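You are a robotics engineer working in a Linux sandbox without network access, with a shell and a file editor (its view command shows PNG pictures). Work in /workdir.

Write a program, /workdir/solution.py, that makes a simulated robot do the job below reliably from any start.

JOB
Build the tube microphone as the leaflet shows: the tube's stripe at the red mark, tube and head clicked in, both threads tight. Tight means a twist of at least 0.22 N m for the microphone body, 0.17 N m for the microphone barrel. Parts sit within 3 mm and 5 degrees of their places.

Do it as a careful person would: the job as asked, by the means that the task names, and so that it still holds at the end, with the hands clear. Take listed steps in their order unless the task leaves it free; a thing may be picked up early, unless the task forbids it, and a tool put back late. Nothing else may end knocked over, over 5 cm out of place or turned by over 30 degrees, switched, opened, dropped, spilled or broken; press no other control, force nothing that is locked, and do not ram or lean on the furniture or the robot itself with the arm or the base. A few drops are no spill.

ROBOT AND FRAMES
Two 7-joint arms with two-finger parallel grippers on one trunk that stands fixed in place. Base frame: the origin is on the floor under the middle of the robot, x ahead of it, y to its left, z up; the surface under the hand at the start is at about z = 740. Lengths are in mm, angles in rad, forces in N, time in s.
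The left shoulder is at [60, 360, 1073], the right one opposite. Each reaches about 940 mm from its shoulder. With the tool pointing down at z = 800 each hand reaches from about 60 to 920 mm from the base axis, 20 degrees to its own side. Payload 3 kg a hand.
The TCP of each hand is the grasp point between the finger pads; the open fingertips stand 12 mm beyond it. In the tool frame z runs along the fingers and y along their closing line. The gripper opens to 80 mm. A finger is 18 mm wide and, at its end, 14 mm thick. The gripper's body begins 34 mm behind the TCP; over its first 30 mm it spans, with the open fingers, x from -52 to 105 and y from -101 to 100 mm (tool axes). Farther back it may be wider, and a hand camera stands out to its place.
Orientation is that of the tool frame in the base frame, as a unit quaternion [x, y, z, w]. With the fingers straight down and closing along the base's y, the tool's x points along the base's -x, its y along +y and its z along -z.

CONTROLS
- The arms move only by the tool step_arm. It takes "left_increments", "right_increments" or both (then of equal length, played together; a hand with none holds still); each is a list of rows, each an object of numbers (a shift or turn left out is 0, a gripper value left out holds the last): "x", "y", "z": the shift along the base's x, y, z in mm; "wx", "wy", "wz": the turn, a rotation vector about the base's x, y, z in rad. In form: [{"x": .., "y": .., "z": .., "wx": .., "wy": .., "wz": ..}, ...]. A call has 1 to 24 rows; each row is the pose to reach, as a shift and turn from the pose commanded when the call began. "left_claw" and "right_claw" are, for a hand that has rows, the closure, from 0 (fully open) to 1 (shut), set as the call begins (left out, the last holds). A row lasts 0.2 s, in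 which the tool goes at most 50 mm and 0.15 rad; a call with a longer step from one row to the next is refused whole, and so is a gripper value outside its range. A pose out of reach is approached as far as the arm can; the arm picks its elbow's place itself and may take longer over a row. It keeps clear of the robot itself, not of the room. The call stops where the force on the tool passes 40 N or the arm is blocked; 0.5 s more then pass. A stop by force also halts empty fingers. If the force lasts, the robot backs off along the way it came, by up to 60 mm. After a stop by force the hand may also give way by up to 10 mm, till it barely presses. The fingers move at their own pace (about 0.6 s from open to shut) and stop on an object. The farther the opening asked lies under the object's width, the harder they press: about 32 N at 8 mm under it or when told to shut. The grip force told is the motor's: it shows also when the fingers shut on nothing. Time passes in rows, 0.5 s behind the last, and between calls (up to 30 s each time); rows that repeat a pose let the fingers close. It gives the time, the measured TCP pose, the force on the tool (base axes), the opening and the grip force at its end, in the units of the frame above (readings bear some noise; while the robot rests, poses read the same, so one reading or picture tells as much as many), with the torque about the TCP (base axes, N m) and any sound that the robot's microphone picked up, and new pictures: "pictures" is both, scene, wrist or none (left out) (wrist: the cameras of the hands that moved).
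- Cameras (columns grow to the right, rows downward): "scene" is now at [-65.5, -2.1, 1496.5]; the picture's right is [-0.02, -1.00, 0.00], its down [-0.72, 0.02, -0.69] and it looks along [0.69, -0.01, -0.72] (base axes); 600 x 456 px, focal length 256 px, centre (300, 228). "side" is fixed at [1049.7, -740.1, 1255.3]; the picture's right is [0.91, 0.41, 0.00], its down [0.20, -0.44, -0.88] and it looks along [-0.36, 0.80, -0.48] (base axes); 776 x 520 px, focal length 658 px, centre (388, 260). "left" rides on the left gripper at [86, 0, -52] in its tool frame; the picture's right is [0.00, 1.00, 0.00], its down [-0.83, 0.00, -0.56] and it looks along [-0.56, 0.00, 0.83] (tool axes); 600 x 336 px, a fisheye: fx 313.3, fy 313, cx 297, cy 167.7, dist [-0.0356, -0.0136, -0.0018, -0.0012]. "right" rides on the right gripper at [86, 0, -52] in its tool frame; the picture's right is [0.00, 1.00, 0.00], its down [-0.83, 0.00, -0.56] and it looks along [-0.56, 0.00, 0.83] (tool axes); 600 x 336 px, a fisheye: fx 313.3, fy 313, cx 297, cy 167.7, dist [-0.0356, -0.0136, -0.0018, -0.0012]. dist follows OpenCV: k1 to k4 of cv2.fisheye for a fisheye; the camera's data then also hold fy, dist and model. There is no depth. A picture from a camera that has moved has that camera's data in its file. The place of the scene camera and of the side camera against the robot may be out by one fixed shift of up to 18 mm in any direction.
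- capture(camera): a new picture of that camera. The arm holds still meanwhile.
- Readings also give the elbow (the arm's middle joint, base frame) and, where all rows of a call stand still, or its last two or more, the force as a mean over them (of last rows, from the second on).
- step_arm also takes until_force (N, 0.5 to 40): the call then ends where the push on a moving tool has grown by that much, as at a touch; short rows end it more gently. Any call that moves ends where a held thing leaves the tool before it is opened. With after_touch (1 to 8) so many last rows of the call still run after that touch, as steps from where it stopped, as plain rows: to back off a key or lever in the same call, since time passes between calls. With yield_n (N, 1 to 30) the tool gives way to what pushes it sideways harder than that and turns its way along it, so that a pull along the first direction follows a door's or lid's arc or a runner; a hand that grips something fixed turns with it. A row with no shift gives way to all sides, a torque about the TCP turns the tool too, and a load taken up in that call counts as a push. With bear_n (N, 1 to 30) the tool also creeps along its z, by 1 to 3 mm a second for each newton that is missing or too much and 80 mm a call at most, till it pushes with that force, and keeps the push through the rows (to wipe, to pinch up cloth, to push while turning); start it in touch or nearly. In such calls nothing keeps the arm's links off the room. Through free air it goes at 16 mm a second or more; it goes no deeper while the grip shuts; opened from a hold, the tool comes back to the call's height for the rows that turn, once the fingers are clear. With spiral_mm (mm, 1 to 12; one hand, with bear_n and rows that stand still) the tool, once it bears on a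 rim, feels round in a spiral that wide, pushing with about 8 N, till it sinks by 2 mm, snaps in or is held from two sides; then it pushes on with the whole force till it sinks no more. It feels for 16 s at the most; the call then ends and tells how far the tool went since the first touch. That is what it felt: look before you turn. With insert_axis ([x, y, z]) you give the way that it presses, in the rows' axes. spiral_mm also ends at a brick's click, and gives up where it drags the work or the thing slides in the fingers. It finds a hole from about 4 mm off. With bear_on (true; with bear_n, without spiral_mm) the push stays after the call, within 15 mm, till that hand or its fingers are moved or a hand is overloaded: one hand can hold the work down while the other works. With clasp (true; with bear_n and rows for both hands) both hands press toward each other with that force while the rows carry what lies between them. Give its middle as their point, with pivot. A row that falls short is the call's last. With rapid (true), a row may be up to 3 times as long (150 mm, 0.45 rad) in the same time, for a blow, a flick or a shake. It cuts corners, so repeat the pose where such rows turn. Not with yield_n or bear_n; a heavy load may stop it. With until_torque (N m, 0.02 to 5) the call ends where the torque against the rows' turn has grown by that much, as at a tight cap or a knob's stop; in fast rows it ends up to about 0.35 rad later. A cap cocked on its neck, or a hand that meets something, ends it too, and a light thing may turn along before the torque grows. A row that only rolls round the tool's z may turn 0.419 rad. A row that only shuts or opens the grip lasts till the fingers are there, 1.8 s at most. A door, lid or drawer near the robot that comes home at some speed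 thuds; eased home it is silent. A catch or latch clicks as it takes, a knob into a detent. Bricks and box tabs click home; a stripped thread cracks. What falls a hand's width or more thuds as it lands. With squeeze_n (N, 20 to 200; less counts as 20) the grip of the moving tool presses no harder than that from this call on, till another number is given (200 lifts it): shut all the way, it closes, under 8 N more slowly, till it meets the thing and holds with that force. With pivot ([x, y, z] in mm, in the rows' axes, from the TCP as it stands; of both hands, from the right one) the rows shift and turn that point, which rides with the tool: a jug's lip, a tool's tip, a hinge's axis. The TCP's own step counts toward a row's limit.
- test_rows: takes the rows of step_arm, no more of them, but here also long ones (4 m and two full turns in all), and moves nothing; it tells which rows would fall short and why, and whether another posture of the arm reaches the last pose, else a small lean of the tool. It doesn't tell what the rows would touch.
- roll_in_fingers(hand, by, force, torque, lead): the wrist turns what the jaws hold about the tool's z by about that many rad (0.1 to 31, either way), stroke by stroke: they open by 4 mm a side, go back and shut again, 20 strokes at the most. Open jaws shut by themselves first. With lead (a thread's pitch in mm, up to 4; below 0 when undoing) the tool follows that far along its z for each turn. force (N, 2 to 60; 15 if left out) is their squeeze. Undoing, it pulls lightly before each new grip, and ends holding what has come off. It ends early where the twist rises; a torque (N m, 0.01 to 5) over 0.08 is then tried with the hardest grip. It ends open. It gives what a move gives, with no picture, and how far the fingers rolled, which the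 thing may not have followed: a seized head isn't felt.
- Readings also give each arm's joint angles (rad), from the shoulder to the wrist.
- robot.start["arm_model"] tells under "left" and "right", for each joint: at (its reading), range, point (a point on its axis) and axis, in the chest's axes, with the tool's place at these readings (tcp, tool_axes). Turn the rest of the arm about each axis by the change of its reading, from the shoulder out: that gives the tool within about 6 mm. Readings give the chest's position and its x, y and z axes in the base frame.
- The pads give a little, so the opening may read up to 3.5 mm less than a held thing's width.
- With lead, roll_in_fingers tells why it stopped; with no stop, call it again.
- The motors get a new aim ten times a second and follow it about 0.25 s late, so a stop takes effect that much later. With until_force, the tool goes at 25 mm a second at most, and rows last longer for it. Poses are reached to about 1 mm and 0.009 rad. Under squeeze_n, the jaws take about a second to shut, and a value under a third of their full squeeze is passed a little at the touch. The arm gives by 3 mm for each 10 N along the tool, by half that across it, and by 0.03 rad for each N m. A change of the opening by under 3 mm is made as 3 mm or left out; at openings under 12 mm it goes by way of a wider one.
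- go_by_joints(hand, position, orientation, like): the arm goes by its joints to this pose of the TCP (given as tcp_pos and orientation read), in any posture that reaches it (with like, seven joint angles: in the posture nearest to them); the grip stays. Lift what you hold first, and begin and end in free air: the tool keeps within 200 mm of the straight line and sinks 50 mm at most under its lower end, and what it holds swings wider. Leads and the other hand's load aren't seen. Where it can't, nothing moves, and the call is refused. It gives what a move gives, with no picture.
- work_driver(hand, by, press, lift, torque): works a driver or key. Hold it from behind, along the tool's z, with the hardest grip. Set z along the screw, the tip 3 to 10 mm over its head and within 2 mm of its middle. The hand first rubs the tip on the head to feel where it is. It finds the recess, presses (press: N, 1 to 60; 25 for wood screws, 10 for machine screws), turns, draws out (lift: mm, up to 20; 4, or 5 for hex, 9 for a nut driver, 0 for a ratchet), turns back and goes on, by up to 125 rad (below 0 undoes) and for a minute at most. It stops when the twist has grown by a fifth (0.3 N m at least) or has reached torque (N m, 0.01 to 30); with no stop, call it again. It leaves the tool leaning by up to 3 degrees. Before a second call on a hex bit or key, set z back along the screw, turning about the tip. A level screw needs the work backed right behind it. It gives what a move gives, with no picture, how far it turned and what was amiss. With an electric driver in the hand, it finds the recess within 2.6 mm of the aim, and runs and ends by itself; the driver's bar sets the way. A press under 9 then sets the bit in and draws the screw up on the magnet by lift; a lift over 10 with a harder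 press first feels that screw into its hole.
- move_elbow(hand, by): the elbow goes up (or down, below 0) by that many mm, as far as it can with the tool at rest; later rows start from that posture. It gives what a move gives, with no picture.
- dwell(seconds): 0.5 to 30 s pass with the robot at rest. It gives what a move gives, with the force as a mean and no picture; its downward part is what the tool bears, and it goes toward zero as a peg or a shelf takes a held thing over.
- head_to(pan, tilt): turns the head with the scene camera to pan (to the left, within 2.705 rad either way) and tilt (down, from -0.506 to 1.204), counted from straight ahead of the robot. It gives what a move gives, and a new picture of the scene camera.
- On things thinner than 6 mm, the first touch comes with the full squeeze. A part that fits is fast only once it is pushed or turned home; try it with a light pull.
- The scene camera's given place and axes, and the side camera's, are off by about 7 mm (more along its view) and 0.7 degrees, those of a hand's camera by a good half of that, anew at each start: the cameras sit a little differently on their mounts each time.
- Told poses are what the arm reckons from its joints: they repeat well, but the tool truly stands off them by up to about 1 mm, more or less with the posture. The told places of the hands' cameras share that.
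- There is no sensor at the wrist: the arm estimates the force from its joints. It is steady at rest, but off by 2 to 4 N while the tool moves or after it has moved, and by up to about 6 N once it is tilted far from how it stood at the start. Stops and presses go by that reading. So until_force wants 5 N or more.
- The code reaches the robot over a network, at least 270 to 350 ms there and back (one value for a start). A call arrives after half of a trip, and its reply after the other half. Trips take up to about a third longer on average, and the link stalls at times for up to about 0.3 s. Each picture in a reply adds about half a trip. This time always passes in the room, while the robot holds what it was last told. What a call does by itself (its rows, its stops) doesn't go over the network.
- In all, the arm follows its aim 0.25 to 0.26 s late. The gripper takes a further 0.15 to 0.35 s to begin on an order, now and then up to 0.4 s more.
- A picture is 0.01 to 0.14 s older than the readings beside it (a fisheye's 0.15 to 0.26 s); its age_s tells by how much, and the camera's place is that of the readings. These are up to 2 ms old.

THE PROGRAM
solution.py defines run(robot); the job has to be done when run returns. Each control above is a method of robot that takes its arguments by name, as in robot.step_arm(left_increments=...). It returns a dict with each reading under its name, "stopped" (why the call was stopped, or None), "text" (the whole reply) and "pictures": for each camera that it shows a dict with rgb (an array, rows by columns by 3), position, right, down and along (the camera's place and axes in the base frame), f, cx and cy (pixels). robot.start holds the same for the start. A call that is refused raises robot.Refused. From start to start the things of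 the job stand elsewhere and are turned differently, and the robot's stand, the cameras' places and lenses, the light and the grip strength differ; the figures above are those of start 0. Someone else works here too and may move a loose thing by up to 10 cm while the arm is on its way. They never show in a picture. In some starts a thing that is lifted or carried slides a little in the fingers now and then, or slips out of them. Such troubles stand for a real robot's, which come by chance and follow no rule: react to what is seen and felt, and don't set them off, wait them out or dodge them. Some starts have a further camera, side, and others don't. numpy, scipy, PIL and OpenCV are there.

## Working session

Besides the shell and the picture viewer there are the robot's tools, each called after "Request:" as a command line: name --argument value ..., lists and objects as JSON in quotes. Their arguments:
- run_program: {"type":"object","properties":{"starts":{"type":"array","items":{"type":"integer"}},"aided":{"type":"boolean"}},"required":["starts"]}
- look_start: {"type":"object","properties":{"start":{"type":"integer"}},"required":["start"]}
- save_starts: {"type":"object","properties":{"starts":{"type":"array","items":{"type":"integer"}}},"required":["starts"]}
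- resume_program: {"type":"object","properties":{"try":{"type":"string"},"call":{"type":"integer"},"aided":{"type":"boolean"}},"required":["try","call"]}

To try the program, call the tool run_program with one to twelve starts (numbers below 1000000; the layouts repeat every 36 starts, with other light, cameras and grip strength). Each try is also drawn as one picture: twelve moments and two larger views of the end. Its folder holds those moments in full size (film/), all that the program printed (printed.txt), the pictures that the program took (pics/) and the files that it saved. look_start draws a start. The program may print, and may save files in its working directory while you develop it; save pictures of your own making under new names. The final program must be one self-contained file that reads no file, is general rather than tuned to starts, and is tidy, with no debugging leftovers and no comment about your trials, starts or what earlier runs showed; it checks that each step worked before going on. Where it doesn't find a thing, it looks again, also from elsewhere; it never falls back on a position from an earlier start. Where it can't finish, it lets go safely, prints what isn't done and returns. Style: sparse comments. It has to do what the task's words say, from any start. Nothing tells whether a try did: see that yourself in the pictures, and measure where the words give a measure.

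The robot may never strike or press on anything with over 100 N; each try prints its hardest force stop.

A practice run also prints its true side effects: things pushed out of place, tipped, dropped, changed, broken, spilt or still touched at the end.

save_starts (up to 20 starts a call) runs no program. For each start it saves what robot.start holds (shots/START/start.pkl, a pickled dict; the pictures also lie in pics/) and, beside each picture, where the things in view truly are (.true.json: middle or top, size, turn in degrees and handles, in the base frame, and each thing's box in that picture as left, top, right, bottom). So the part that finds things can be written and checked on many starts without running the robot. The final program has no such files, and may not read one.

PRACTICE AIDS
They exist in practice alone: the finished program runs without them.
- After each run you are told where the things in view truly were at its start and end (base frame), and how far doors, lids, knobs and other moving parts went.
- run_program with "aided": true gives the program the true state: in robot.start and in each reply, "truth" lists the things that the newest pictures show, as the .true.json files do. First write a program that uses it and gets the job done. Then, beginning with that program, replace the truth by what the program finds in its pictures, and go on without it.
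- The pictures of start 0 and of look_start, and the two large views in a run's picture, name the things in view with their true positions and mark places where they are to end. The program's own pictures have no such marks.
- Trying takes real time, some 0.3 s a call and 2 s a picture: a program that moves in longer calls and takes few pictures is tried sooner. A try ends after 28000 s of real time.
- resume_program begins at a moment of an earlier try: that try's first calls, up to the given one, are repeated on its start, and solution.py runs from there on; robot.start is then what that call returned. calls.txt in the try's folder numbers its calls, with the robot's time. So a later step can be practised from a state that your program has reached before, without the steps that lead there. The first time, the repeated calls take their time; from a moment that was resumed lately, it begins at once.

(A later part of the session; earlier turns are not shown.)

```bash
cd /workdir/dev; cat j_site.py; cat k_build.py
```

```text
# ---------------------------------------------------------------- choosing where to build

# What each part sits on, where, and how far above that it enters.
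SEATS = {"washer": ("foot", STUD, 25), "body": ("foot", STUD @ shift(z=14), 11), "tube": ("body", shift(z=48), 14),
         "ring": ("tube", shift(z=16), 42), "barrel": ("body", shift(z=26), 80), "head": ("barrel", shift(z=140.4), 10),
         "shield": ("foot", SLOT @ shift(z=-18), 18)}
SOLE = lattice(np.linspace(-85, 85, 9), np.linspace(-55, 55, 6), (8,), 0)[:, :3]
MAT = Box((330, 900), (-380, 380), (0, 2 * TABLE))


def soles(poses):
    return SOLE @ poses[:, :3, :3].mT + poses[:, None, :3, 3]


def foot_grasps(handle, height, width, closing):
    return [Grasp(handle @ grasp(height + 5 * abs(lean), closing + flip, lean), width, 1.5 * abs(lean))
            for flip in (0, np.pi) for lean in (0, -0.25, 0.25, -0.5, 0.5)]


def swivel(x, angle):
    return shift(x) @ spin(Z, angle) @ shift(-x)


# The heavy foot slips unless it is dragged along the fingers' closing line: lengthwise, or sideways, which swivels it.
Drag = namedtuple("Drag", "grasps stride cost")
DRAGS = [*(Drag(foot_grasps(SLOT, -4, 26, 0), swivel(-72, angle), 0.2) for angle in (-0.15, 0.15)),
         *(Drag(foot_grasps(SLOT, -4, 18, np.pi / 2), shift(length), 0.2) for length in (-18, 18)),
         *(Drag(foot_grasps(STUD, 14, 10, 0), swivel(122, angle), 0.35) for angle in (-0.12, 0.12)),
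         Drag(foot_grasps(STUD, 14, 10, np.pi / 2), shift(-18), 0.3)]
Leg = namedtuple("Leg", "drag way")
LIFT = 3  # keeps the foot's edge from digging in


class Planner(Hands):
    def seat(self, name):
        base, offset, _ = SEATS[name]
        return self.things[base] @ offset

    def users(self, name, least=0.5, judge=np.min):
        """The hands that reach the seat of this part well enough, judged over all the ways they may be turned."""
        def rate(hand, base, yaws, heights):
            paths = [[self.things["foot"] @ base @ grasp(height, yaw) for height in heights] for yaw in yaws]
            return self.plan(hand, paths, 80, skip=(OTHER[hand], "foot", name, *LOOSE))[0]

        if name == "shield":
            return [hand for hand in HANDS if rate(hand, SLOT, YAWS[6::12], (260, 195)).max() > least + 0.5]
        return [hand for hand in HANDS if judge(rate(hand, STUD, YAWS[::2], (245, 120, 15))) > least]

    def beyond(self, hand, points):
        return np.clip(np.hypot(*(points - self.arms[hand].shoulder).T[:2]) - 740, 0, 60)

    def detours(self, foot):
        """How many parts would have to be moved before they can be used, with the foot at this pose."""
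        kept, self.things = self.things, {**self.things, "foot": foot}
        users = self.users("body", 1)
        setters = users and self.users("shield", 1)
        if setters:
            shield = self.best_grasp("shield", setters)
            count = int(shield.grasp.width == SIDE_GRIP["shield"][1]) if shield else 3
            for name in SEATS:
                if name in LOOSE and name in kept and not self.best_grasp(name, users):
                    count += 4 if gap(kept[name], foot) < 250 and not self.spare_grasp(name) else 1
                self.things[name] = self.seat(name)
        else:  # of no use, but nearer is a step on the way
            count = 20 + min(self.beyond(hand, (foot @ STUD)[:3, 3]) for hand in HANDS) / 20
        self.things = kept
        return count

    def foot_way(self, start, drag, strides=12):
        """The poses that a drag takes the foot through, as far as it stays on the mat and clear of everything."""
        way = start @ np.array([np.linalg.matrix_power(drag.stride, k) for k in range(strides + 1)])
        points = soles(way)
        rooms = np.min([-MAT.distance(points), *(shape.distance(put(inv(T), points)) for T, shape in self.known("foot"))], axis=-1)
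        clear = rooms > np.minimum(rooms[:, :1] - 1, 4 + 10 * self.caution)
        return way[np.logical_and.accumulate(clear.all(0))]

    def foot_legs(self, start):
        ways = [Leg(drag, self.foot_way(start, drag)) for drag in DRAGS]
        return [Leg(drag, way[:end + 1]) for drag, way in ways for end in range(1, len(way))]

    def foot_grasp(self, drag, way):
        options, opening = [], drag.grasps[0].width + PLAY
        paths = [[*backed(way[0] @ g.pose, 80, 0), *way[2::2] @ g.pose, *backed(way[-1] @ g.pose, 0, 60)] for g in drag.grasps]
        for hand in HANDS:
            scores, postures = self.plan(hand, paths, opening, skip=(OTHER[hand], "foot"))
            options += [(Choice(hand, g, opening, q), score - g.cost)
                        for score, g, q in zip(scores, drag.grasps, postures) if score > -np.inf]
        return max(options, key=second)[0] if options else None

    def foot_courses(self):
        """Courses of one or two legs that end at different sites, the likeliest first, each with its cost."""
        firsts = [leg for leg in self.foot_legs(self.things["foot"]) if self.foot_grasp(*leg)]
        courses = [[leg] for leg in firsts] + [[leg, then] for leg in firsts for then in self.foot_legs(leg.way[-1])]
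        if not courses:
            return
        costs = np.array([sum(drag.cost + 0.01 * len(way) for drag, way in course) for course in courses])
        sites = np.array([course[-1].way[-1] for course in courses])
        studs, slots = (sites @ STUD)[:, :3, 3], (sites @ SLOT)[:, :3, 3]
        merit = (np.minimum(self.room(soles(sites), "foot").min(1), 40) + 0.6 * np.minimum(self.room(studs, "foot"), 150)
                 - sum(self.beyond(hand, studs) for hand in HANDS)
                 - self.beyond("left" if self.things["rack"][1, 3] > 0 else "right", slots))
        for thrift in (20, 60, 150) * 12:
            k = np.argmax(merit - thrift * costs)
            apart = np.linalg.norm(sites[:, :3, 3] - sites[k, :3, 3], axis=1) + 40 * (1 - sites[:, :3, 0] @ sites[k, :3, 0])
            if merit[k] > -np.inf and self.foot_grasp(*courses[k][-1]):
                merit[apart < 25] = -np.inf
                yield courses[k], costs[k]
            else:
                merit[apart < 10] = -np.inf

    def foot_course(self):
        """The legs that bring the foot to a better site, if there is one."""
        self.caution = 1.0
        needed = sum(name in self.things and not self.best_grasp(name, HANDS) for name in LOOSE)
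        least, best = self.detours(self.things["foot"]), []
        for caution, enough in ((1.0, needed), (0.5, needed + 3)):
            self.caution = caution
            for course, cost in self.foot_courses() if least > enough else ():
                cost += self.detours(course[-1].way[-1]) if cost + needed < least else np.inf
                if cost < least:
                    least, best = cost, course
        return best

    def drag_foot(self, drag, strides):
        self.caution = 0.3  # less than the course was planned with
        choice = self.foot_grasp(drag, self.foot_way(self.things["foot"], drag, strides))
        if not choice or not self.pick("foot", choice):
            return False
        hand, G = choice.hand, choice.grasp.pose
        self.things["foot"] = self.at[hand] @ inv(G)
        try:
            for T in self.foot_way(self.things["foot"], drag, strides):
                stopped = self.step(hand, moved(T @ G, LIFT * Z), 40)
                self.things["foot"] = level(self.at[hand] @ inv(G))
                if stopped:
                    raise Trouble(stopped)
        finally:
            self.held.pop(hand, None)
            self.jaws(hand, choice.opening)
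            self.let_go(hand)
        self.sight_work(self.look(hand), pivot=shift(*G[:3, 3]), doubt=0.5)
        return True

    def place_foot(self):
        """Brings the foot to where the hands can build on it."""
        for _ in range(5):
            course = self.foot_course()
            if not course:
                return
            self.empty()
            all(self.drag_foot(drag, len(way) - 1) for drag, way in course)


# ---------------------------------------------------------------- building

# How far above its seat a part may stand once it has entered, before it is pushed or screwed home.
ENTERED = {"washer": 4, "body": 8.5, "tube": 6.5, "ring": 9, "barrel": 9, "head": 8, "shield": 4}
CLICKS = ("tube", "head")
# Where the fingertips can press on a part: its top, and their opening.
TOPS = {"washer": (14, 20), "tube": (58, 0), "ring": (12, 31), "head": (24.6, 0), "shield": (220, 0)}
RING_DROP = 30  # pinched, the ring is oval and would jam on the glass; let go this high, it slides down by itself
TWIST = {"body": 0.35, "barrel": 0.27}
DEGREES = np.radians(np.arange(360))
AROUND = np.c_[np.cos(DEGREES), np.sin(DEGREES), 0 * DEGREES]


def peak(profile):
    """Angle and height of the highest narrow peak in a profile round a circle."""
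    best = sum(np.roll(profile, k) for k in range(-3, 4)).argmax()
    near = np.arange(-12, 13)
    values = np.roll(profile, -best)[near]
    weights = np.maximum(values - values.max() / 2, 1e-9)
    return np.radians(best + weights @ near / weights.sum()), values.max()


def wall(view, T, radius, low, high):
    """Pixels round a cylinder's wall, by degree and height, and how squarely each degree faces the camera."""
    points = put(T, radius * AROUND[:, None] + np.linspace(low, high, 11)[:, None] * Z)
    return view.project(points), (unit(view.eye - points[:, 5]) * (AROUND @ T[:3, :3].T)).sum(1)


def ring_at(view, T):
    view.cast = light_at(view, T[:3, 3])
    pixels, facing = wall(view, T, 19.5, 2, 10)
    return sample(likeness(view, "red"), pixels[facing > facing.max() - 0.3]).mean() > 0.38


def base_profile(view, T):
    """Paleness round the tube's base, masked where it is turned away, and the degree that faces the camera."""
    pixels, facing = wall(view, T, 16.4, 3, 13)
    pale = np.percentile(sample(view.logs, pixels)[..., 1:].mean(-1), 25, axis=1)
    return np.ma.array(pale - np.median(pale[facing > 0.4]), mask=facing <= 0.4), facing.argmax()


def stripe_in(profiles, fronts):
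    """The stripe is a narrow pale band that turns with the tube, while glints stay put. Its two edges place it."""
    profiles = np.ma.array(profiles)
    smooth = np.mean([np.roll(profiles.data, k, 1) for k in range(-2, 3)], axis=0)
    bands = np.ma.array(smooth - (np.roll(smooth, 12, 1) + np.roll(smooth, -12, 1)) / 2, mask=profiles.mask)
    glints = np.ma.median(np.ma.array([np.roll(band, -front) for band, front in zip(bands, fronts)]), 0)
    turning = (bands - np.ma.array([np.roll(glints, front) for front in fronts])).mean(0).filled(0)
    near, pale = abs(wrap(DEGREES - DEGREES[turning.argmax()])) < 0.15, np.ma.exp(profiles)
    rise = (np.roll(pale, -1, 1) - np.roll(pale, 1, 1)).filled(0).sum(0)
    return peak((np.roll(rise, 6) - np.roll(rise, -6)) * near)[0], turning.max()


class Builder(Planner):
    def set_on(self, hand):
        """Lines the held part up over its seat, and lowers it till it has entered."""
        name, grip = self.held[hand]
        entry = SEATS[name][2]
        yaws = {"tube": (0,), "shield": (0, np.pi)}.get(name, YAWS)
        goal = lambda yaw, lift: moved(self.seat(name) @ spin(Z, yaw) @ inv(self.held[hand][1]), lift * Z)
        self.park(OTHER[hand])
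        paths = [[goal(yaw, lift) for lift in (entry + 30, entry, 0)] for yaw in yaws]
        scores, postures = self.plan(hand, paths, self.widths[hand] + PLAY, skip=(name,))
        if scores.max() == -np.inf:
            raise Trouble(f"the {hand} arm can't set the {name} on")
        best = np.argmax(scores - (name in THREADS) * 0.1 * abs(postures[:, 6] - self.arms[hand].middle))
        yaw = yaws[best]
        self.travel(hand, postures[best])
        for lift in (entry + 12, entry + 5, entry + 5):
            view = self.check_load(hand)
            self.sight_work(view, [(view.tool @ self.held[hand][1], SHAPES[name])])
            self.glide(hand, goal(yaw, lift), 40)
        self.step(hand, goal(yaw, RING_DROP if name == "ring" else -2), 15, until_force=7)
        highest = RING_DROP + 4 if name == "ring" else ENTERED[name]
        if name != "ring":
            self.feel_in(hand, goal(yaw, -2), highest)
        if self.height(hand) > highest or name == "barrel" and not self.snapped:
            self.glide(hand, goal(yaw, entry + 20), 30)
            raise Trouble(f"the {name} doesn't go on")

    def feel_in(self, hand, goal, highest):
        """Goes on with a part that has touched early: straight down if it only grazed, else round its rim."""
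        for _ in range(2):
            if self.height(hand) > highest:
                self.step(hand, goal, 8, until_force=10)
        if self.height(hand) > highest:
            self.step(hand, self.at[hand], rest=2, bear_n=10, spiral_mm=3, insert_axis=[0, 0, -1])

    def height(self, hand):
        """How far the held part is above its seat."""
        name, grip = self.held[hand]
        return (self.told(hand) @ grip)[2, 3] - self.seat(name)[2, 3]

    def click_in(self, hand, name):
        for force, speed in ((24, 4), (31, 4), (37, 4), (40, 15)):
            if not self.snapped:
                self.step(hand, moved(self.at[hand], -(ENTERED[name] + 0.3 * force) * Z), speed, until_force=force)
        if not self.snapped:
            self.glide(hand, moved(self.at[hand], 35 * Z), 30)
            raise Trouble(f"the {name} doesn't click in")

    def tamp(self, name):
        """Presses a part that has entered home with the fingertips. Tells which hand did it."""
        top, opening = TOPS[name]
        goal = lambda yaw, lift: self.seat(name) @ grasp(top + 12 + lift, yaw)
        paths = [[goal(yaw, lift) for lift in (ENTERED[name] + 50, 3)] for yaw in YAWS]
        hand = max(self.empty_hands(), key=lambda hand: self.plan(hand, paths, opening, skip=(OTHER[hand], name))[0].max())
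        self.park(OTHER[hand])
        self.jaws(hand, opening)
        yaw = YAWS[self.go(hand, paths, skip=(name,))]
        self.sight_work(self.look(hand))
        self.glide(hand, goal(yaw, ENTERED[name] + 8))
        self.step(hand, goal(yaw, -5), 15, until_force=10)
        if name in CLICKS:
            self.click_in(hand, name)
        self.glide(hand, goal(yaw, 50))
        self.jaws(hand, 80)
        return hand

    def twist(self, hand):
        """Turns the tool on a little, and gives the torque about it."""
        self.step(hand, self.at[hand] @ spin(Z, 0.028), rest=1)
        return self.reading[f"{hand}_moment"][2]

    def tighten(self, hand, squeeze):
        """Tells whether a twist well over the one asked for was reached. Single readings are too noisy for that."""
        arm = self.arms[hand]
        back = min(arm.side * (self.joints(hand)[6] - arm.middle) + 1.2, 0)
        self.glide(hand, rolled_like(shift(*self.at[hand][:3, 3]) @ DOWN, self.at[hand]) @ spin(Z, back))
        idle, twists = np.mean([self.twist(hand) for _ in range(5)]), [0] * 6
        self.jaws(hand, 0, squeeze)
        tight = False
        while not tight and len(twists) < 30:
            twists.append(self.twist(hand) - idle)
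            tight = min(twists[-2:]) > 0.5 or np.mean(twists[-3:]) > 0.43 or np.mean(twists[-6:]) > 0.36
        self.jaws(hand, self.widths[hand] + PLAY)
        return tight

    def screw_on(self, hand):
        name, grip = self.held.pop(hand)
        self.things[name] = rolled_like(self.seat(name), self.at[hand] @ grip)
        for turns, squeeze in ((2.5, 25), (2.5, 25), (1, 32), (1, 200), (1, 25)):  # a harder grip shakes the reading
            stopped = self.call("roll_in_fingers", hand=hand, by=2 * np.pi * turns, force=15, torque=TWIST[name], lead=1.5)["stopped"]
            self.at[hand] = self.told(hand)
            if (stopped or turns == 1) and self.tighten(hand, squeeze):
                return
        self.let_go(hand)
        raise Trouble(f"the {name} doesn't get tight")

    def roll_range(self, hand):
        """The least and the greatest angle that the wrist has room to roll to."""
        arm, q = self.arms[hand], self.joints(hand)
        Q = line(np.r_[q[:6], arm.low[6] + 0.15], np.r_[q[:6], arm.high[6] - 0.15], 0.1)
        blocked = Q[self.clearance(hand, Q, self.opening(hand), self.held[hand]) < 0, 6]
        return max(blocked[blocked < q[6]] + 0.1, default=Q[0, 6]), min(blocked[blocked > q[6]] - 0.1, default=Q[-1, 6])

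    def inspect(self, hand):
        """Turns the held part before the other hand's camera, to learn its tilt and where the tube's stripe is."""
        if gap(*self.at.values()) > 200:
            self.face(hand)
        else:
            self.check_load(hand)
        (name, grip), now = self.held[hand], self.joints(hand)[6]
        near, far = sorted(self.roll_range(hand), key=lambda end: abs(end - now))
        views = []
        for roll in np.linspace(near, far, 9) if name == "tube" else [np.clip(far, now - np.pi / 2, now + np.pi / 2)]:
            self.swing(hand, np.r_[self.joints(hand)[:6], roll])
            views.append(self.watch(hand))
        swing = swing_in(views[::2], name, grip)
        poses = [held_in(view, name, spin(Y, swing) @ grip)[0] for view in views]
        tilts = [rotvec((inv(view.holder) @ T @ inv(grip))[:3, :3])[1] for view, T in zip(views, poses)]
        grip = spin(Y, np.average(tilts, weights=[(view.holder[:3, 1] @ view.tool[:3, 2]) ** 2 for view in views])) @ grip
        self.held[hand] = name, grip
        if swing:
            self.makeshift = True
            raise Trouble(f"the {name} has swung in the fingers")
        if name == "tube":
            angle, strength = stripe_in(*zip(*map(base_profile, views, poses)))
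            if strength < 0.42:
                raise Trouble("the tube's stripe isn't to be seen")
            self.held[hand] = name, grip @ spin(Z, angle)

    def find_mark(self, view):
        """Sets the built body's x through its red mark."""
        T, others = self.things["body"], self.known("body")
        T, _ = fit(SHAPES["body"], T, [view], (2, 2, 1, 1e-4, 1e-4, 1e-4), others=others)
        points = put(T, AROUND[:, None] * np.linspace(13, 18, 6)[:, None] + MARK_TOP * Z)
        redness = (sample(view.logs, view.project(points)) @ (1, -1, 0)).mean(1)
        angle, strength = peak(redness - np.median(redness))
        if strength < 0.2:
            raise Trouble("the body's red mark isn't to be seen")
        self.things["body"], _ = fit(SHAPES["body"], T @ spin(Z, angle), [view], (1, 1, 0.5, 1e-4, 1e-4, 0.03),
                                     others=others)

    def stands_at(self, name, view):
        """How far above its seat the picture shows a part that isn't held; infinite if it hasn't entered."""
        self.sight_work(view)
        seat = rolled_like(self.seat(name), self.things.get(name, UPRIGHT)) if name in ROUND else self.seat(name)
        T, share = max((fit(SHAPES[name], moved(seat, lift * Z), [view], (1, 1, 1.5, 0.01, 0.01, 1e-4), others=self.known(name))
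                        for lift in range(0, int(ENTERED[name]) + 1, 4)), key=second)
        height = T[2, 3] - seat[2, 3]
        there = height > -4 and (name != "ring" or ring_at(view, T))
        return height if there and self.note(name, T, share, 0.52 if name in THREADS else 0.38) else np.inf

    def fit_new(self, name):
        """Brings a part from the table to its seat. Tells which hand did it."""
        users = self.users(name) or self.users(name, 0, np.max)
        if not users:
            raise FootMoved("the foot is out of reach")
        hand = self.take(name, users)
        if name in SIDE_GRIP and name in ROUND:
            self.inspect(hand)
        self.set_on(hand)
        if name in THREADS:
            self.screw_on(hand)
        elif name in CLICKS:
            self.click_in(hand, name)
        elif name != "ring":
            self.step(hand, moved(self.at[hand], -8 * Z), 8, until_force=10)
        self.let_go(hand)
        return hand

    def fit_again(self, name):
        """Drives home a part that has entered its seat. Tells which hand did it."""
        if name not in THREADS:
            return self.tamp(name)
        choice = self.best_grasp(name, HANDS)
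        if not choice or not self.pick(name, choice):
            raise Trouble(f"no hand can take hold of the {name} again")
        self.screw_on(choice.hand)
        self.let_go(choice.hand)
        return choice.hand

    def add(self, name):
        """Takes one step of the leaflet, from wherever the part is by now."""
        if name == "barrel" and not self.snapped:  # the tube was heard to come out
            self.empty()
            self.tamp("tube")
        entered = name in self.things and gap(self.things[name], self.seat(name)) < ENTERED[name]
        view = self.look(self.fit_again(name) if entered else self.fit_new(name))
        if self.stands_at(name, view) > (ENTERED[name] if entered else 4.5):  # driven home twice, touch outweighs sight
            raise Trouble(f"the {name} doesn't sit in its place")
        if name == "body":
            self.find_mark(view)
        if name == "barrel":
            self.snapped = False  # from here on the sounds are the head's
        if name == "shield" and not self.snapped:
            self.tamp("head")
        self.built.append(name)

    def find_work(self, *others):
        last = self.things["foot"]
        on_foot = {part: inv(last) @ self.things[part] for part in self.built}
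        self.find(["foot", *others])
        foot = self.things.setdefault("foot", last)
        self.things.update({part: foot @ T for part, T in on_foot.items()})

    def on_seat(self, name):
        view = self.peer(put(self.seat(name), END_GRIP[name][0] * Z), 70)
        return self.stands_at(name, view) < np.inf

    def pluck_ring(self):
        """Feels for a ring that is cocked on the tube's top, and lifts it off. Tells whether it was there."""
        hand, (height, width) = self.users("ring", 0, np.max)[0], END_GRIP["ring"]
        places = lambda: moved(self.seat("ring"), (RING_DROP - 4) * Z) @ ROLLS
        self.things.pop("ring", None)
        self.park(OTHER[hand])
        self.jaws(hand, 60)
        best = self.go(hand, [backed(T @ grasp(height), 70, 0) for T in places()])
        self.sight_work(self.look(hand))
        try:
            self.close_in(hand, "ring", grasp(height), width, places()[best])
        except Trouble:
            return False
        self.makeshift = True
        self.glide(hand, moved(self.at[hand], 45 * Z), 20)
        return True

    def regroup(self, name, doubt_foot):
        """Finds out where things are after a step that failed."""
        last = [*self.at.values(), *([self.things[name]] if name in self.things else [])]
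        by_seat = name in SEATS and min(np.hypot(*(T - self.seat(name))[:2, 3]) for T in last) < 40
        for hand in self.empty_hands():
            path = backed(self.at[hand], 0, 50)
            if self.at[hand][2, 3] < TABLE + 150 and self.plan(hand, [path[1:]], self.opening(hand), from_here=True)[0][0] > -np.inf:
                self.glide(hand, path[1])
            if self.held:
                self.park(hand)
        if name == "foot":
            return self.find_work(*LOOSE)
        if doubt_foot:
            self.find_work()
            if name == "washer":
                self.place_foot()
        if self.held or by_seat and (self.on_seat(name) or name == "ring" and self.pluck_ring()):
            return
        self.find(["rack", "shield"] if name == "shield" else [part for part in LOOSE if part not in self.built])
        if "tube" not in self.built:
            self.study_tube()
        if name not in self.things and not by_seat and not self.on_seat(name) and name == "ring":
            self.pluck_ring()

    def persist(self, name, action, attempts):
        """Repeats a step till it has worked. Tells whether it has."""
        trouble = None
        for attempt in range(attempts):
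            self.caution, self.whim = 1.0, 0.3 if trouble else 0.0
            self.makeshift |= attempt % 3 == 2
            try:
                if trouble:
                    self.regroup(name, isinstance(trouble, FootMoved) or attempt == 3)
                action()
                return True
            except SETBACKS as caught:
                trouble = caught
                print(f"Trouble with the {name}: {trouble}.")
        return False

    def build(self):
        self.survey()
        self.persist("foot", self.place_foot, 4)
        for name in SEATS:
            if not self.persist(name, lambda: self.add(name), 8):
                raise Trouble(f"the {name} couldn't be put in place")

    def unload(self):
        """Lowers a part that is still held till it touches, right where it is."""
        for hand in list(self.held):
            self.step(hand, moved(self.at[hand], (TABLE - self.at[hand][2, 3]) * Z), 25, until_force=8)
            self.let_go(hand)

    def withdraw(self):
        for hand in HANDS:
            self.park(hand)


def run(robot):
    job = Builder(robot)
    for action in (job.build, job.empty, job.unload, job.withdraw):
        try:
            action()
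        except SETBACKS as trouble:
            print(f"Stopped: {trouble}.")
    missing = [name for name in SEATS if name not in job.built]
    print(f"Not fitted: {', '.join(missing)}." if missing else "The microphone is built.")
```

```bash
cd /workdir; ls runs/069_start391; sed -n 60,125p runs/069_start391/calls.txt | cut -c1-200; cat dev/Tpics.py; cat dev/off.py; cat dev/top.py
```

```text
calls.txt
film
film.png
pics
printed.txt
solution.py
60 130.1 s go_by_joints
61 131.9 s step_arm
62 135.0 s go_by_joints
63 137.1 s go_by_joints
64 137.5 s capture
65 141.3 s step_arm
66 142.5 s step_arm
67 142.9 s capture
68 146.5 s step_arm
69 147.6 s step_arm
70 148.6 s step_arm
71 150.7 s step_arm
72 152.5 s step_arm
73 154.2 s step_arm
74 156.2 s go_by_joints
75 157.6 s step_arm
76 160.7 s go_by_joints
77 163.7 s go_by_joints
78 164.1 s capture
79 166.8 s go_by_joints
80 169.4 s go_by_joints
81 172.0 s go_by_joints
82 172.3 s capture
83 175.8 s go_by_joints
84 179.0 s go_by_joints
85 179.4 s capture
86 182.2 s go_by_joints
87 184.4 s go_by_joints
88 184.8 s capture
89 188.1 s go_by_joints
90 191.4 s go_by_joints
91 194.1 s go_by_joints
92 196.1 s go_by_joints
93 198.3 s go_by_joints
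94 201.2 s go_by_joints
95 202.4 s go_by_joints
96 202.8 s capture
97 205.8 s go_by_joints
98 206.2 s capture
99 210.3 s go_by_joints
100 213.6 s go_by_joints
101 214.0 s capture
102 216.8 s go_by_joints
103 218.6 s go_by_joints
104 218.9 s capture
105 230.9 s go_by_joints
106 233.1 s go_by_joints
107 235.2 s go_by_joints
108 237.2 s go_by_joints
109 237.5 s capture
110 239.8 s go_by_joints
111 241.8 s go_by_joints
112 242.2 s capture
113 244.4 s go_by_joints
114 246.4 s go_by_joints
115 246.8 s capture
116 250.2 s go_by_joints
117 253.3 s go_by_joints
118 253.7 s capture
119 256.8 s go_by_joints
120 259.6 s go_by_joints
121 261.6 s go_by_joints
122 263.5 s go_by_joints
123 263.8 s capture
124 266.8 s go_by_joints
125 268.8 s go_by_joints
import sys,glob,os
from PIL import Image, ImageDraw
def pics(run):
    d=glob.glob(f'/workdir/runs/*{run}')[-1]
    caps=[int(l.split()[0]) for l in open(d+'/calls.txt') if l.strip().endswith('capture')]
    fs=sorted(f for f in glob.glob(d+'/pics/*.png') if not os.path.basename(f).startswith('000'))
    assert len(caps)==len(fs),(len(caps),len(fs))
    return dict(zip(caps,fs))
if __name__=='__main__':
    m=pics(sys.argv[1]); ns=list(map(int,sys.argv[2:]))
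    im=Image.new('RGB',(1200,336*((len(ns)+1)//2)))
    for k,n in enumerate(ns):
        p=Image.open(m[n]).convert('RGB'); ImageDraw.Draw(p).text((4,4),str(n),fill='yellow'); im.paste(p,(600*(k%2),336*(k//2)))
    im.save('/tmp/a.png')
exec(open('/workdir/dev/dv.py').read())
import time
class R:
    Refused=Exception
def world(s):
    r=R(); r.start=start(s); j=Hands(r); t=truth(s)
    for n in('foot','washer','ring','leaflet','body'):
        if NAMES[n] in t: j.things[n]=tpose(t[NAMES[n]])
    j.things['shield']=tpose(t[NAMES['shield']])@shift(z=2); j.things['rack']=j.things['shield']@shift(-62,0,-2)@spin(Z,np.pi)
    for n,mid,dy in(('tube',22,-61),('barrel',52,180),('head',-11,180)):
        k=t[NAMES[n]]; h=pickle.load(open('/workdir/dev/headings.pkl','rb')).get((s,n),d2r(k['yaw']+dy))
        j.things[n]=lie(*k['centre'],h,d2r(k['tilt']))@shift(z=-mid)
    return j
if __name__=='__main__':
  for s in range(int(sys.argv[1]),36,2):
    j=world(s); out=[]; t0=time.time()
    for n in('foot','washer','body','tube','ring','barrel','head','shield'):
        c=j.choose(n,side_grasps(n) if n in SIDE_GRIP else end_grasps(n))
        if not c and n in ROUND:
            c=j.choose(n,any_grasps(n,j.things[n])); k='fetch'
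            if not c: c=j.choose(n,any_grasps(n,j.things[n]),8); k='TIGHT'
            out.append(f"{n} {k} w{c.grasp.width} {c.grasp.cost:.2f}" if c else n+' NONE')
        elif not c: out.append(n+' NONE')
        elif n=='shield' and c.grasp.cost>0: out.append(f"{n} {c.grasp.cost:.2f}")
        if n!='foot': del j.things[n]
    if out: print(s,round(time.time()-t0),' | '.join(out),flush=True)
def top(j,extra=(),s=0.55,label=''):
    W,H=int(1300*s),int(800*s); im=np.full((H,W,3),255,np.uint8)
    xs=1050-np.arange(H)/s; ys=650-np.arange(W)/s
    px=lambda p:(int((650-p[1])*s),int((1050-p[0])*s))
    for h in HANDS: cv2.circle(im,px(j.arms[h].shoulder),int(745*s),(200,200,255),1)
    cols=dict(foot=(60,60,60),washer=(0,0,0),body=(0,160,200),tube=(200,0,200),ring=(0,0,255),barrel=(160,160,120),head=(255,100,0),shield=(0,120,0),rack=(80,150,220),leaflet=(210,210,210))
    for n,T in sorted(j.things.items(),key=lambda k:k[0] not in('leaflet','rack','foot')):
        for so in SHAPES[n].solids:
            so=so.solid if isinstance(so,Plain) and np.allclose(so.T,np.eye(4)) else so
            if isinstance(so,Plain): so=Placed(so.T,so.solid)
            p=put(T,so.outline(put(inv(T),T[:3,3]+(1,1,3000)),4)[0])
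            if len(p)>2: cv2.fillConvexPoly(im,cv2.convexHull(np.array([px(q) for q in p])),cols[n] if not(n=='foot' and getattr(so,'colour','')=='steel') else (255,255,255))
    for T in extra: cv2.polylines(im,[np.array([px(q) for q in put(T,rectangle((-85,85),(-55,55),0))])],True,(0,180,0),1); cv2.circle(im,px(put(T@STUD,(0,0,0))),3,(0,180,0),-1)
    cv2.putText(im,label,(5,25),0,0.8,(0,0,0),2)
    return im
```

```bash
cd /workdir; python3 dev/Tpics.py 069_start391 67 78 82 85 88 96 98 101 104 109; cat dev/g_rig.py | head -220
```

```text
# ---------------------------------------------------------------- planning and moving

TRUNK = Box((-300, 150), (-460, 460), (0, 1150))
SELF = (ARM_BALLS[:, 0] == 4) & (ARM_BALLS[:, 3] < -50)
LET_SLIP = "left the tool"  # a move also ends with these words when the part has only stirred in the fingers


class Rig:
    """The robot with what it knows of the table."""

    def __init__(self, robot):
        self.robot, self.reading = robot, dict(robot.start)
        self.arms = {hand: Arm(hand, robot.start) for hand in HANDS}
        self.mounts = {hand: np.eye(4) for hand in HANDS}
        self.bias = {hand: np.zeros(3) for hand in HANDS}
        self.at = {hand: self.told(hand) for hand in HANDS}
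        self.ahead = {hand: self.camera_ahead(hand) for hand in HANDS}
        self.casts = dict.fromkeys(HANDS)
        self.things, self.built, self.fences = {}, ["foot"], []
        self.held = {}  # hand: (part, its pose in the tool frame)
        self.widths, self.snapped = {}, False
        self.caution = 1.0  # share of the usual berth that the arms keep
        self.random, self.whim = np.random.default_rng(0), 0.0  # whim makes a second try differ from the first

    def call(self, control, **arguments):
        try:
            reply = getattr(self.robot, control)(**arguments)
        except self.robot.Refused as refusal:
            raise Refusal(f"{control} was refused: {refusal}") from None
        self.reading.update(reply)
        sounds = re.findall("snap|pop", " ".join(re.findall("heard:.*", reply["text"])))
        self.snapped = sounds[-1] == "snap" if sounds else self.snapped
        return reply

    def told(self, hand):
        axes = Rotation.from_quat(self.reading[f"{hand}_orientation"]).as_matrix()
        return pose(self.reading[f"{hand}_tcp_pos"] + self.bias[hand], axes)

    def joints(self, hand):
        return np.array(self.reading[f"{hand}_joint angles"])

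    def opening(self, hand):
        return self.reading[f"{hand}_grip_width"]

    def camera_ahead(self, hand):
        """How far along its view a hand's camera is told to stand from its usual place. Under a millimetre is noise."""
        place = put(inv(self.at[hand]), self.reading["pictures"][hand]["position"])
        ahead = (place[2] - CAMERA[2, 3]) / CAMERA[2, 2]
        return ahead * (abs(ahead) > 1)

    def look(self, hand):
        picture = self.call("capture", camera=hand)["pictures"][hand]
        position = picture["position"] - self.ahead[hand] * np.array(picture["along"])
        view = View({**picture, "position": position}, self.mounts[hand])
        self.at[hand] = view.tool = view.told @ inv(CAMERA)
        self.bias[hand] = view.tool[:3, 3] - self.reading[f"{hand}_tcp_pos"]
        view.hand, view.opening, view.cast = hand, self.opening(hand), self.casts[hand]
        view.blockers = [(view.tool, hand_solid(view.opening))]
        return view

    def clearance(self, hand, Q, opening, load=None, floor=TABLE, skip=(), partner=None):
        """Least distance of the arm, the hand and its load from everything else, for each posture."""
        in_hand = hand_balls(opening)
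        n, palm, fingers = np.cumsum([len(ARM_BALLS), len(PALM_BALLS), 2 * len(FINGER)])
        if load:
            name, grip = load
            in_hand = np.vstack([in_hand, np.c_[put(grip, BULK[name][:, :3]), BULK[name][:, 3]]])
        centres, radii = self.arms[hand].balls(Q, in_hand)
        radii[n:palm] += 2
        room = centres[..., 2] - radii - floor
        room[:, palm:] += 1
        room[:, fingers:] += 10
        radii[:n] *= 0.85 + 0.15 * self.caution

        other, things = OTHER[hand], dict(self.things)
        if other in self.held and other not in skip:
            things[self.held[other][0]] = self.at[other] @ self.held[other][1]
        for name, T in things.items():
            if name not in skip:
                near = np.linalg.norm(centres - T[:3, 3], axis=-1) - radii < EXTENT[name] + 30
                found = SHAPES[name].distance(put(inv(T), centres[near])) - self.caution * SLACK.get(name, 0)
                room[near] = np.minimum(room[near], found - np.broadcast_to(radii, near.shape)[near])
        for box in self.fences:
            room = np.minimum(room, box.distance(centres) - radii)

        if other not in skip:
            others, sizes = self.arms[other].balls(self.joints(other) if partner is None else partner, OUTER_BALLS)
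            for centre, size in zip(others[0], sizes):
                if (abs(centre - centres[:, :n]).max(-1) < 330).any():
                    room = np.minimum(room, np.linalg.norm(centres - centre, axis=-1) - radii - size)
        room[:, 9:] = np.minimum(room[:, 9:], TRUNK.distance(centres[:, 9:]) - radii[9:])
        for k in np.flatnonzero(SELF):
            own = np.linalg.norm(centres[:, n:] - centres[:, k, None], axis=-1) - radii[n:] - radii[k]
            room[:, n:] = np.minimum(room[:, n:], own)
        return room.min(1)

    def plan(self, hand, paths, opening, load=None, from_here=False, **options):
        """Rates straight-line paths of the tool, and gives the best posture to begin each in."""
        arm, paths = self.arms[hand], np.array(paths)
        first, index = arm.postures(paths[:, 0])
        if from_here:
            first, index = np.tile(self.joints(hand), (len(paths), 1)), np.arange(len(paths))
        Q, ease, room = first, np.full(len(first), 0.4), np.full(len(first), 20.0)
        for k in range(paths.shape[1]):
            if len(Q):
                Q, reached = arm.solve(paths[index, k], Q, 8)
                ease = np.minimum(ease, arm.ease(Q))
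                keep = reached & (ease > 0.03 + 0.03 * self.caution)
                if keep.any():
                    room[keep] = np.minimum(room[keep], self.clearance(hand, Q[keep], opening, load, **options))
                keep &= room > 0
                first, index, Q, ease, room = (a[keep] for a in (first, index, Q, ease, room))
        merit = (np.sqrt(ease / 0.4) + np.sqrt(room / 20) - 0.1 * abs(first[:, 4])
                 - 0.03 * abs(first - self.joints(hand)).max(1) + self.random.uniform(0, self.whim, len(first)))
        scores, postures = np.full(len(paths), -np.inf), np.zeros((len(paths), 7))
        order = np.argsort(merit)
        scores[index[order]], postures[index[order]] = merit[order], first[order]
        return scores, postures

    def lifts(self, hand, q, room):
        """Postures higher and higher over q, that keep off things and off the end of the arm's reach."""
        arm, chain = self.arms[hand], [q]
        ways = np.vstack([(0, 0, 50), circle(20, 45, 15)[0], circle(45, 35, 35)[0]])
        while len(chain) < 12 and arm.tool(chain[-1])[2, 3] < 1130:
            q = chain[-1]
            straight, _ = arm.solve(np.array([moved(arm.tool(q), way) for way in ways]), [q] * len(ways), 10)
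            higher = self.best_lift(arm, q, straight, room)
            if higher is None:  # near a singular posture, a straight lift swings the whole arm
                higher = self.best_lift(arm, q, self.random.normal(q, 0.07, (200, 7)), room)
            if higher is None:
                break
            chain.append(higher)
        return chain

    @staticmethod
    def best_lift(arm, q, Q, room):
        rise = arm.frames(Q)[:, 7, 2, 3] - arm.tool(q)[2, 3]
        least = np.min([room(Q + share * (q - Q)) for share in (0, 0.25, 0.5, 0.75)], axis=0)
        good = (rise > 15) & (arm.ease(Q) > 0.03) & (least > min(room(q)[0] - 2, 3))
        return Q[good][np.argmax(np.minimum(room(Q[good]), 22) + 0.2 * rise[good])] if good.any() else None

    def route(self, hand, goal):
        """Postures that lead to the goal clear of everything, as low as may be."""
        arm = self.arms[hand]
        room = lambda Q: self.clearance(hand, Q, self.opening(hand), self.held.get(hand), TABLE + 30)
        free = lambda a, b: room(line(a, b, 0.03)).min() > min(room([a, b]).min() - 2, 15)
        ups, downs = (self.lifts(hand, end, room) for end in (self.joints(hand), goal))
        pairs = sorted(np.ndindex(len(ups), len(downs)), key=lambda pair: sum(pair) + max(pair))
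        stops = next((ups[:i + 1] + downs[j::-1] for i, j in pairs
                      if room([ups[i], downs[j]]).min() > 8 and free(ups[i], downs[j])), None)
        for _ in range(200 if stops is None else 0):
            via = np.clip((ups[-1] + downs[-1]) / 2 + self.random.normal(0, 0.5, 7), arm.low + 0.1, arm.high - 0.1)
            if room(via)[0] > 20 and free(ups[-1], via) and free(via, downs[-1]):
                stops = [*ups, via, *downs[::-1]]
                break
        if stops is None:
            raise Trouble(f"there is no clear way for the {hand} arm")
        for k in range(len(stops) - 2, 0, -1):
            if between(*np.diff([arm.tool(q)[:3, 3] for q in stops[k - 1:k + 2]], axis=0) + 1e-6) < 0.1 and free(*stops[k - 1:k + 2:2]):
                del stops[k]
        return stops[1:]

    def slack(self, hand):
        return self.reading[f"{hand}_finger_force"] < 0.5

    def check_grip(self):
        for hand in self.held:
            if self.slack(hand) or self.opening(hand) < self.widths[hand] - 4:
                raise Trouble(f"the {self.held.pop(hand)[0]} has slipped out of the fingers")

    def hop(self, hand, q, splits=2):
        T = self.arms[hand].tool(q)
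        try:
            stopped = self.call("go_by_joints", hand=hand, position=T[:3, 3].tolist(), like=q.tolist(),
                                orientation=Rotation.from_matrix(T[:3, :3]).as_quat().tolist())["stopped"]
        except Refusal:
            if not splits:
                return self.glide(hand, T)
            self.hop(hand, (self.joints(hand) + q) / 2, splits - 1)
            return self.hop(hand, q, splits - 1)
        self.at[hand] = self.told(hand)
        self.check_grip()
        if splits and LET_SLIP in str(stopped):
            self.hop(hand, q, splits - 1)
        elif stopped:
            raise Trouble(stopped)

    def swing(self, hand, goal):
        """Moves the joints evenly to a posture."""
        hops = int(np.ceil((abs(goal - self.joints(hand)) / ([0.9] * 6 + [2.5]) - 0.01).max()))
        for q in np.linspace(self.joints(hand), goal, hops + 1)[1:]:
            self.hop(hand, q)

    def travel(self, hand, goal):
        for stop in self.route(hand, goal):
            self.swing(hand, stop)

    def go(self, hand, paths, costs=0.0, **options):
        """Travels to the beginning of the best of these paths, and tells which it is."""
        scores, postures = self.plan(hand, paths, self.opening(hand), self.held.get(hand), **options)
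        best = np.argmax(scores - costs)
        if scores[best] == -np.inf:
            raise Trouble(f"the {hand} arm can't get there")
        self.travel(hand, postures[best])
        return best

    def step(self, hand, goal, speed=120, rest=0, **options):
        """One straight move of the tool. Tells why it was stopped, if it was."""
        for _ in range(3):
            here = self.at[hand]
            way = np.r_[goal[:3, 3] - here[:3, 3], rotvec(goal[:3, :3] @ here[:3, :3].T)]
            count = max(np.linalg.norm(way[:3]) / (0.2 * speed), np.linalg.norm(way[3:]) / 0.12, 1)
            count = min(int(np.ceil(count)), 24 - rest)
            rows = [dict(zip(("x", "y", "z", "wx", "wy", "wz"), (way * min(1, (k + 1) / count)).tolist()))
                    for k in range(count + rest)]
            stopped = self.call("step_arm", **{f"{hand}_increments": rows}, **options)["stopped"]
            self.at[hand] = self.told(hand) if stopped or "bear_n" in options else goal
            self.check_grip()
            if LET_SLIP not in str(stopped):
```

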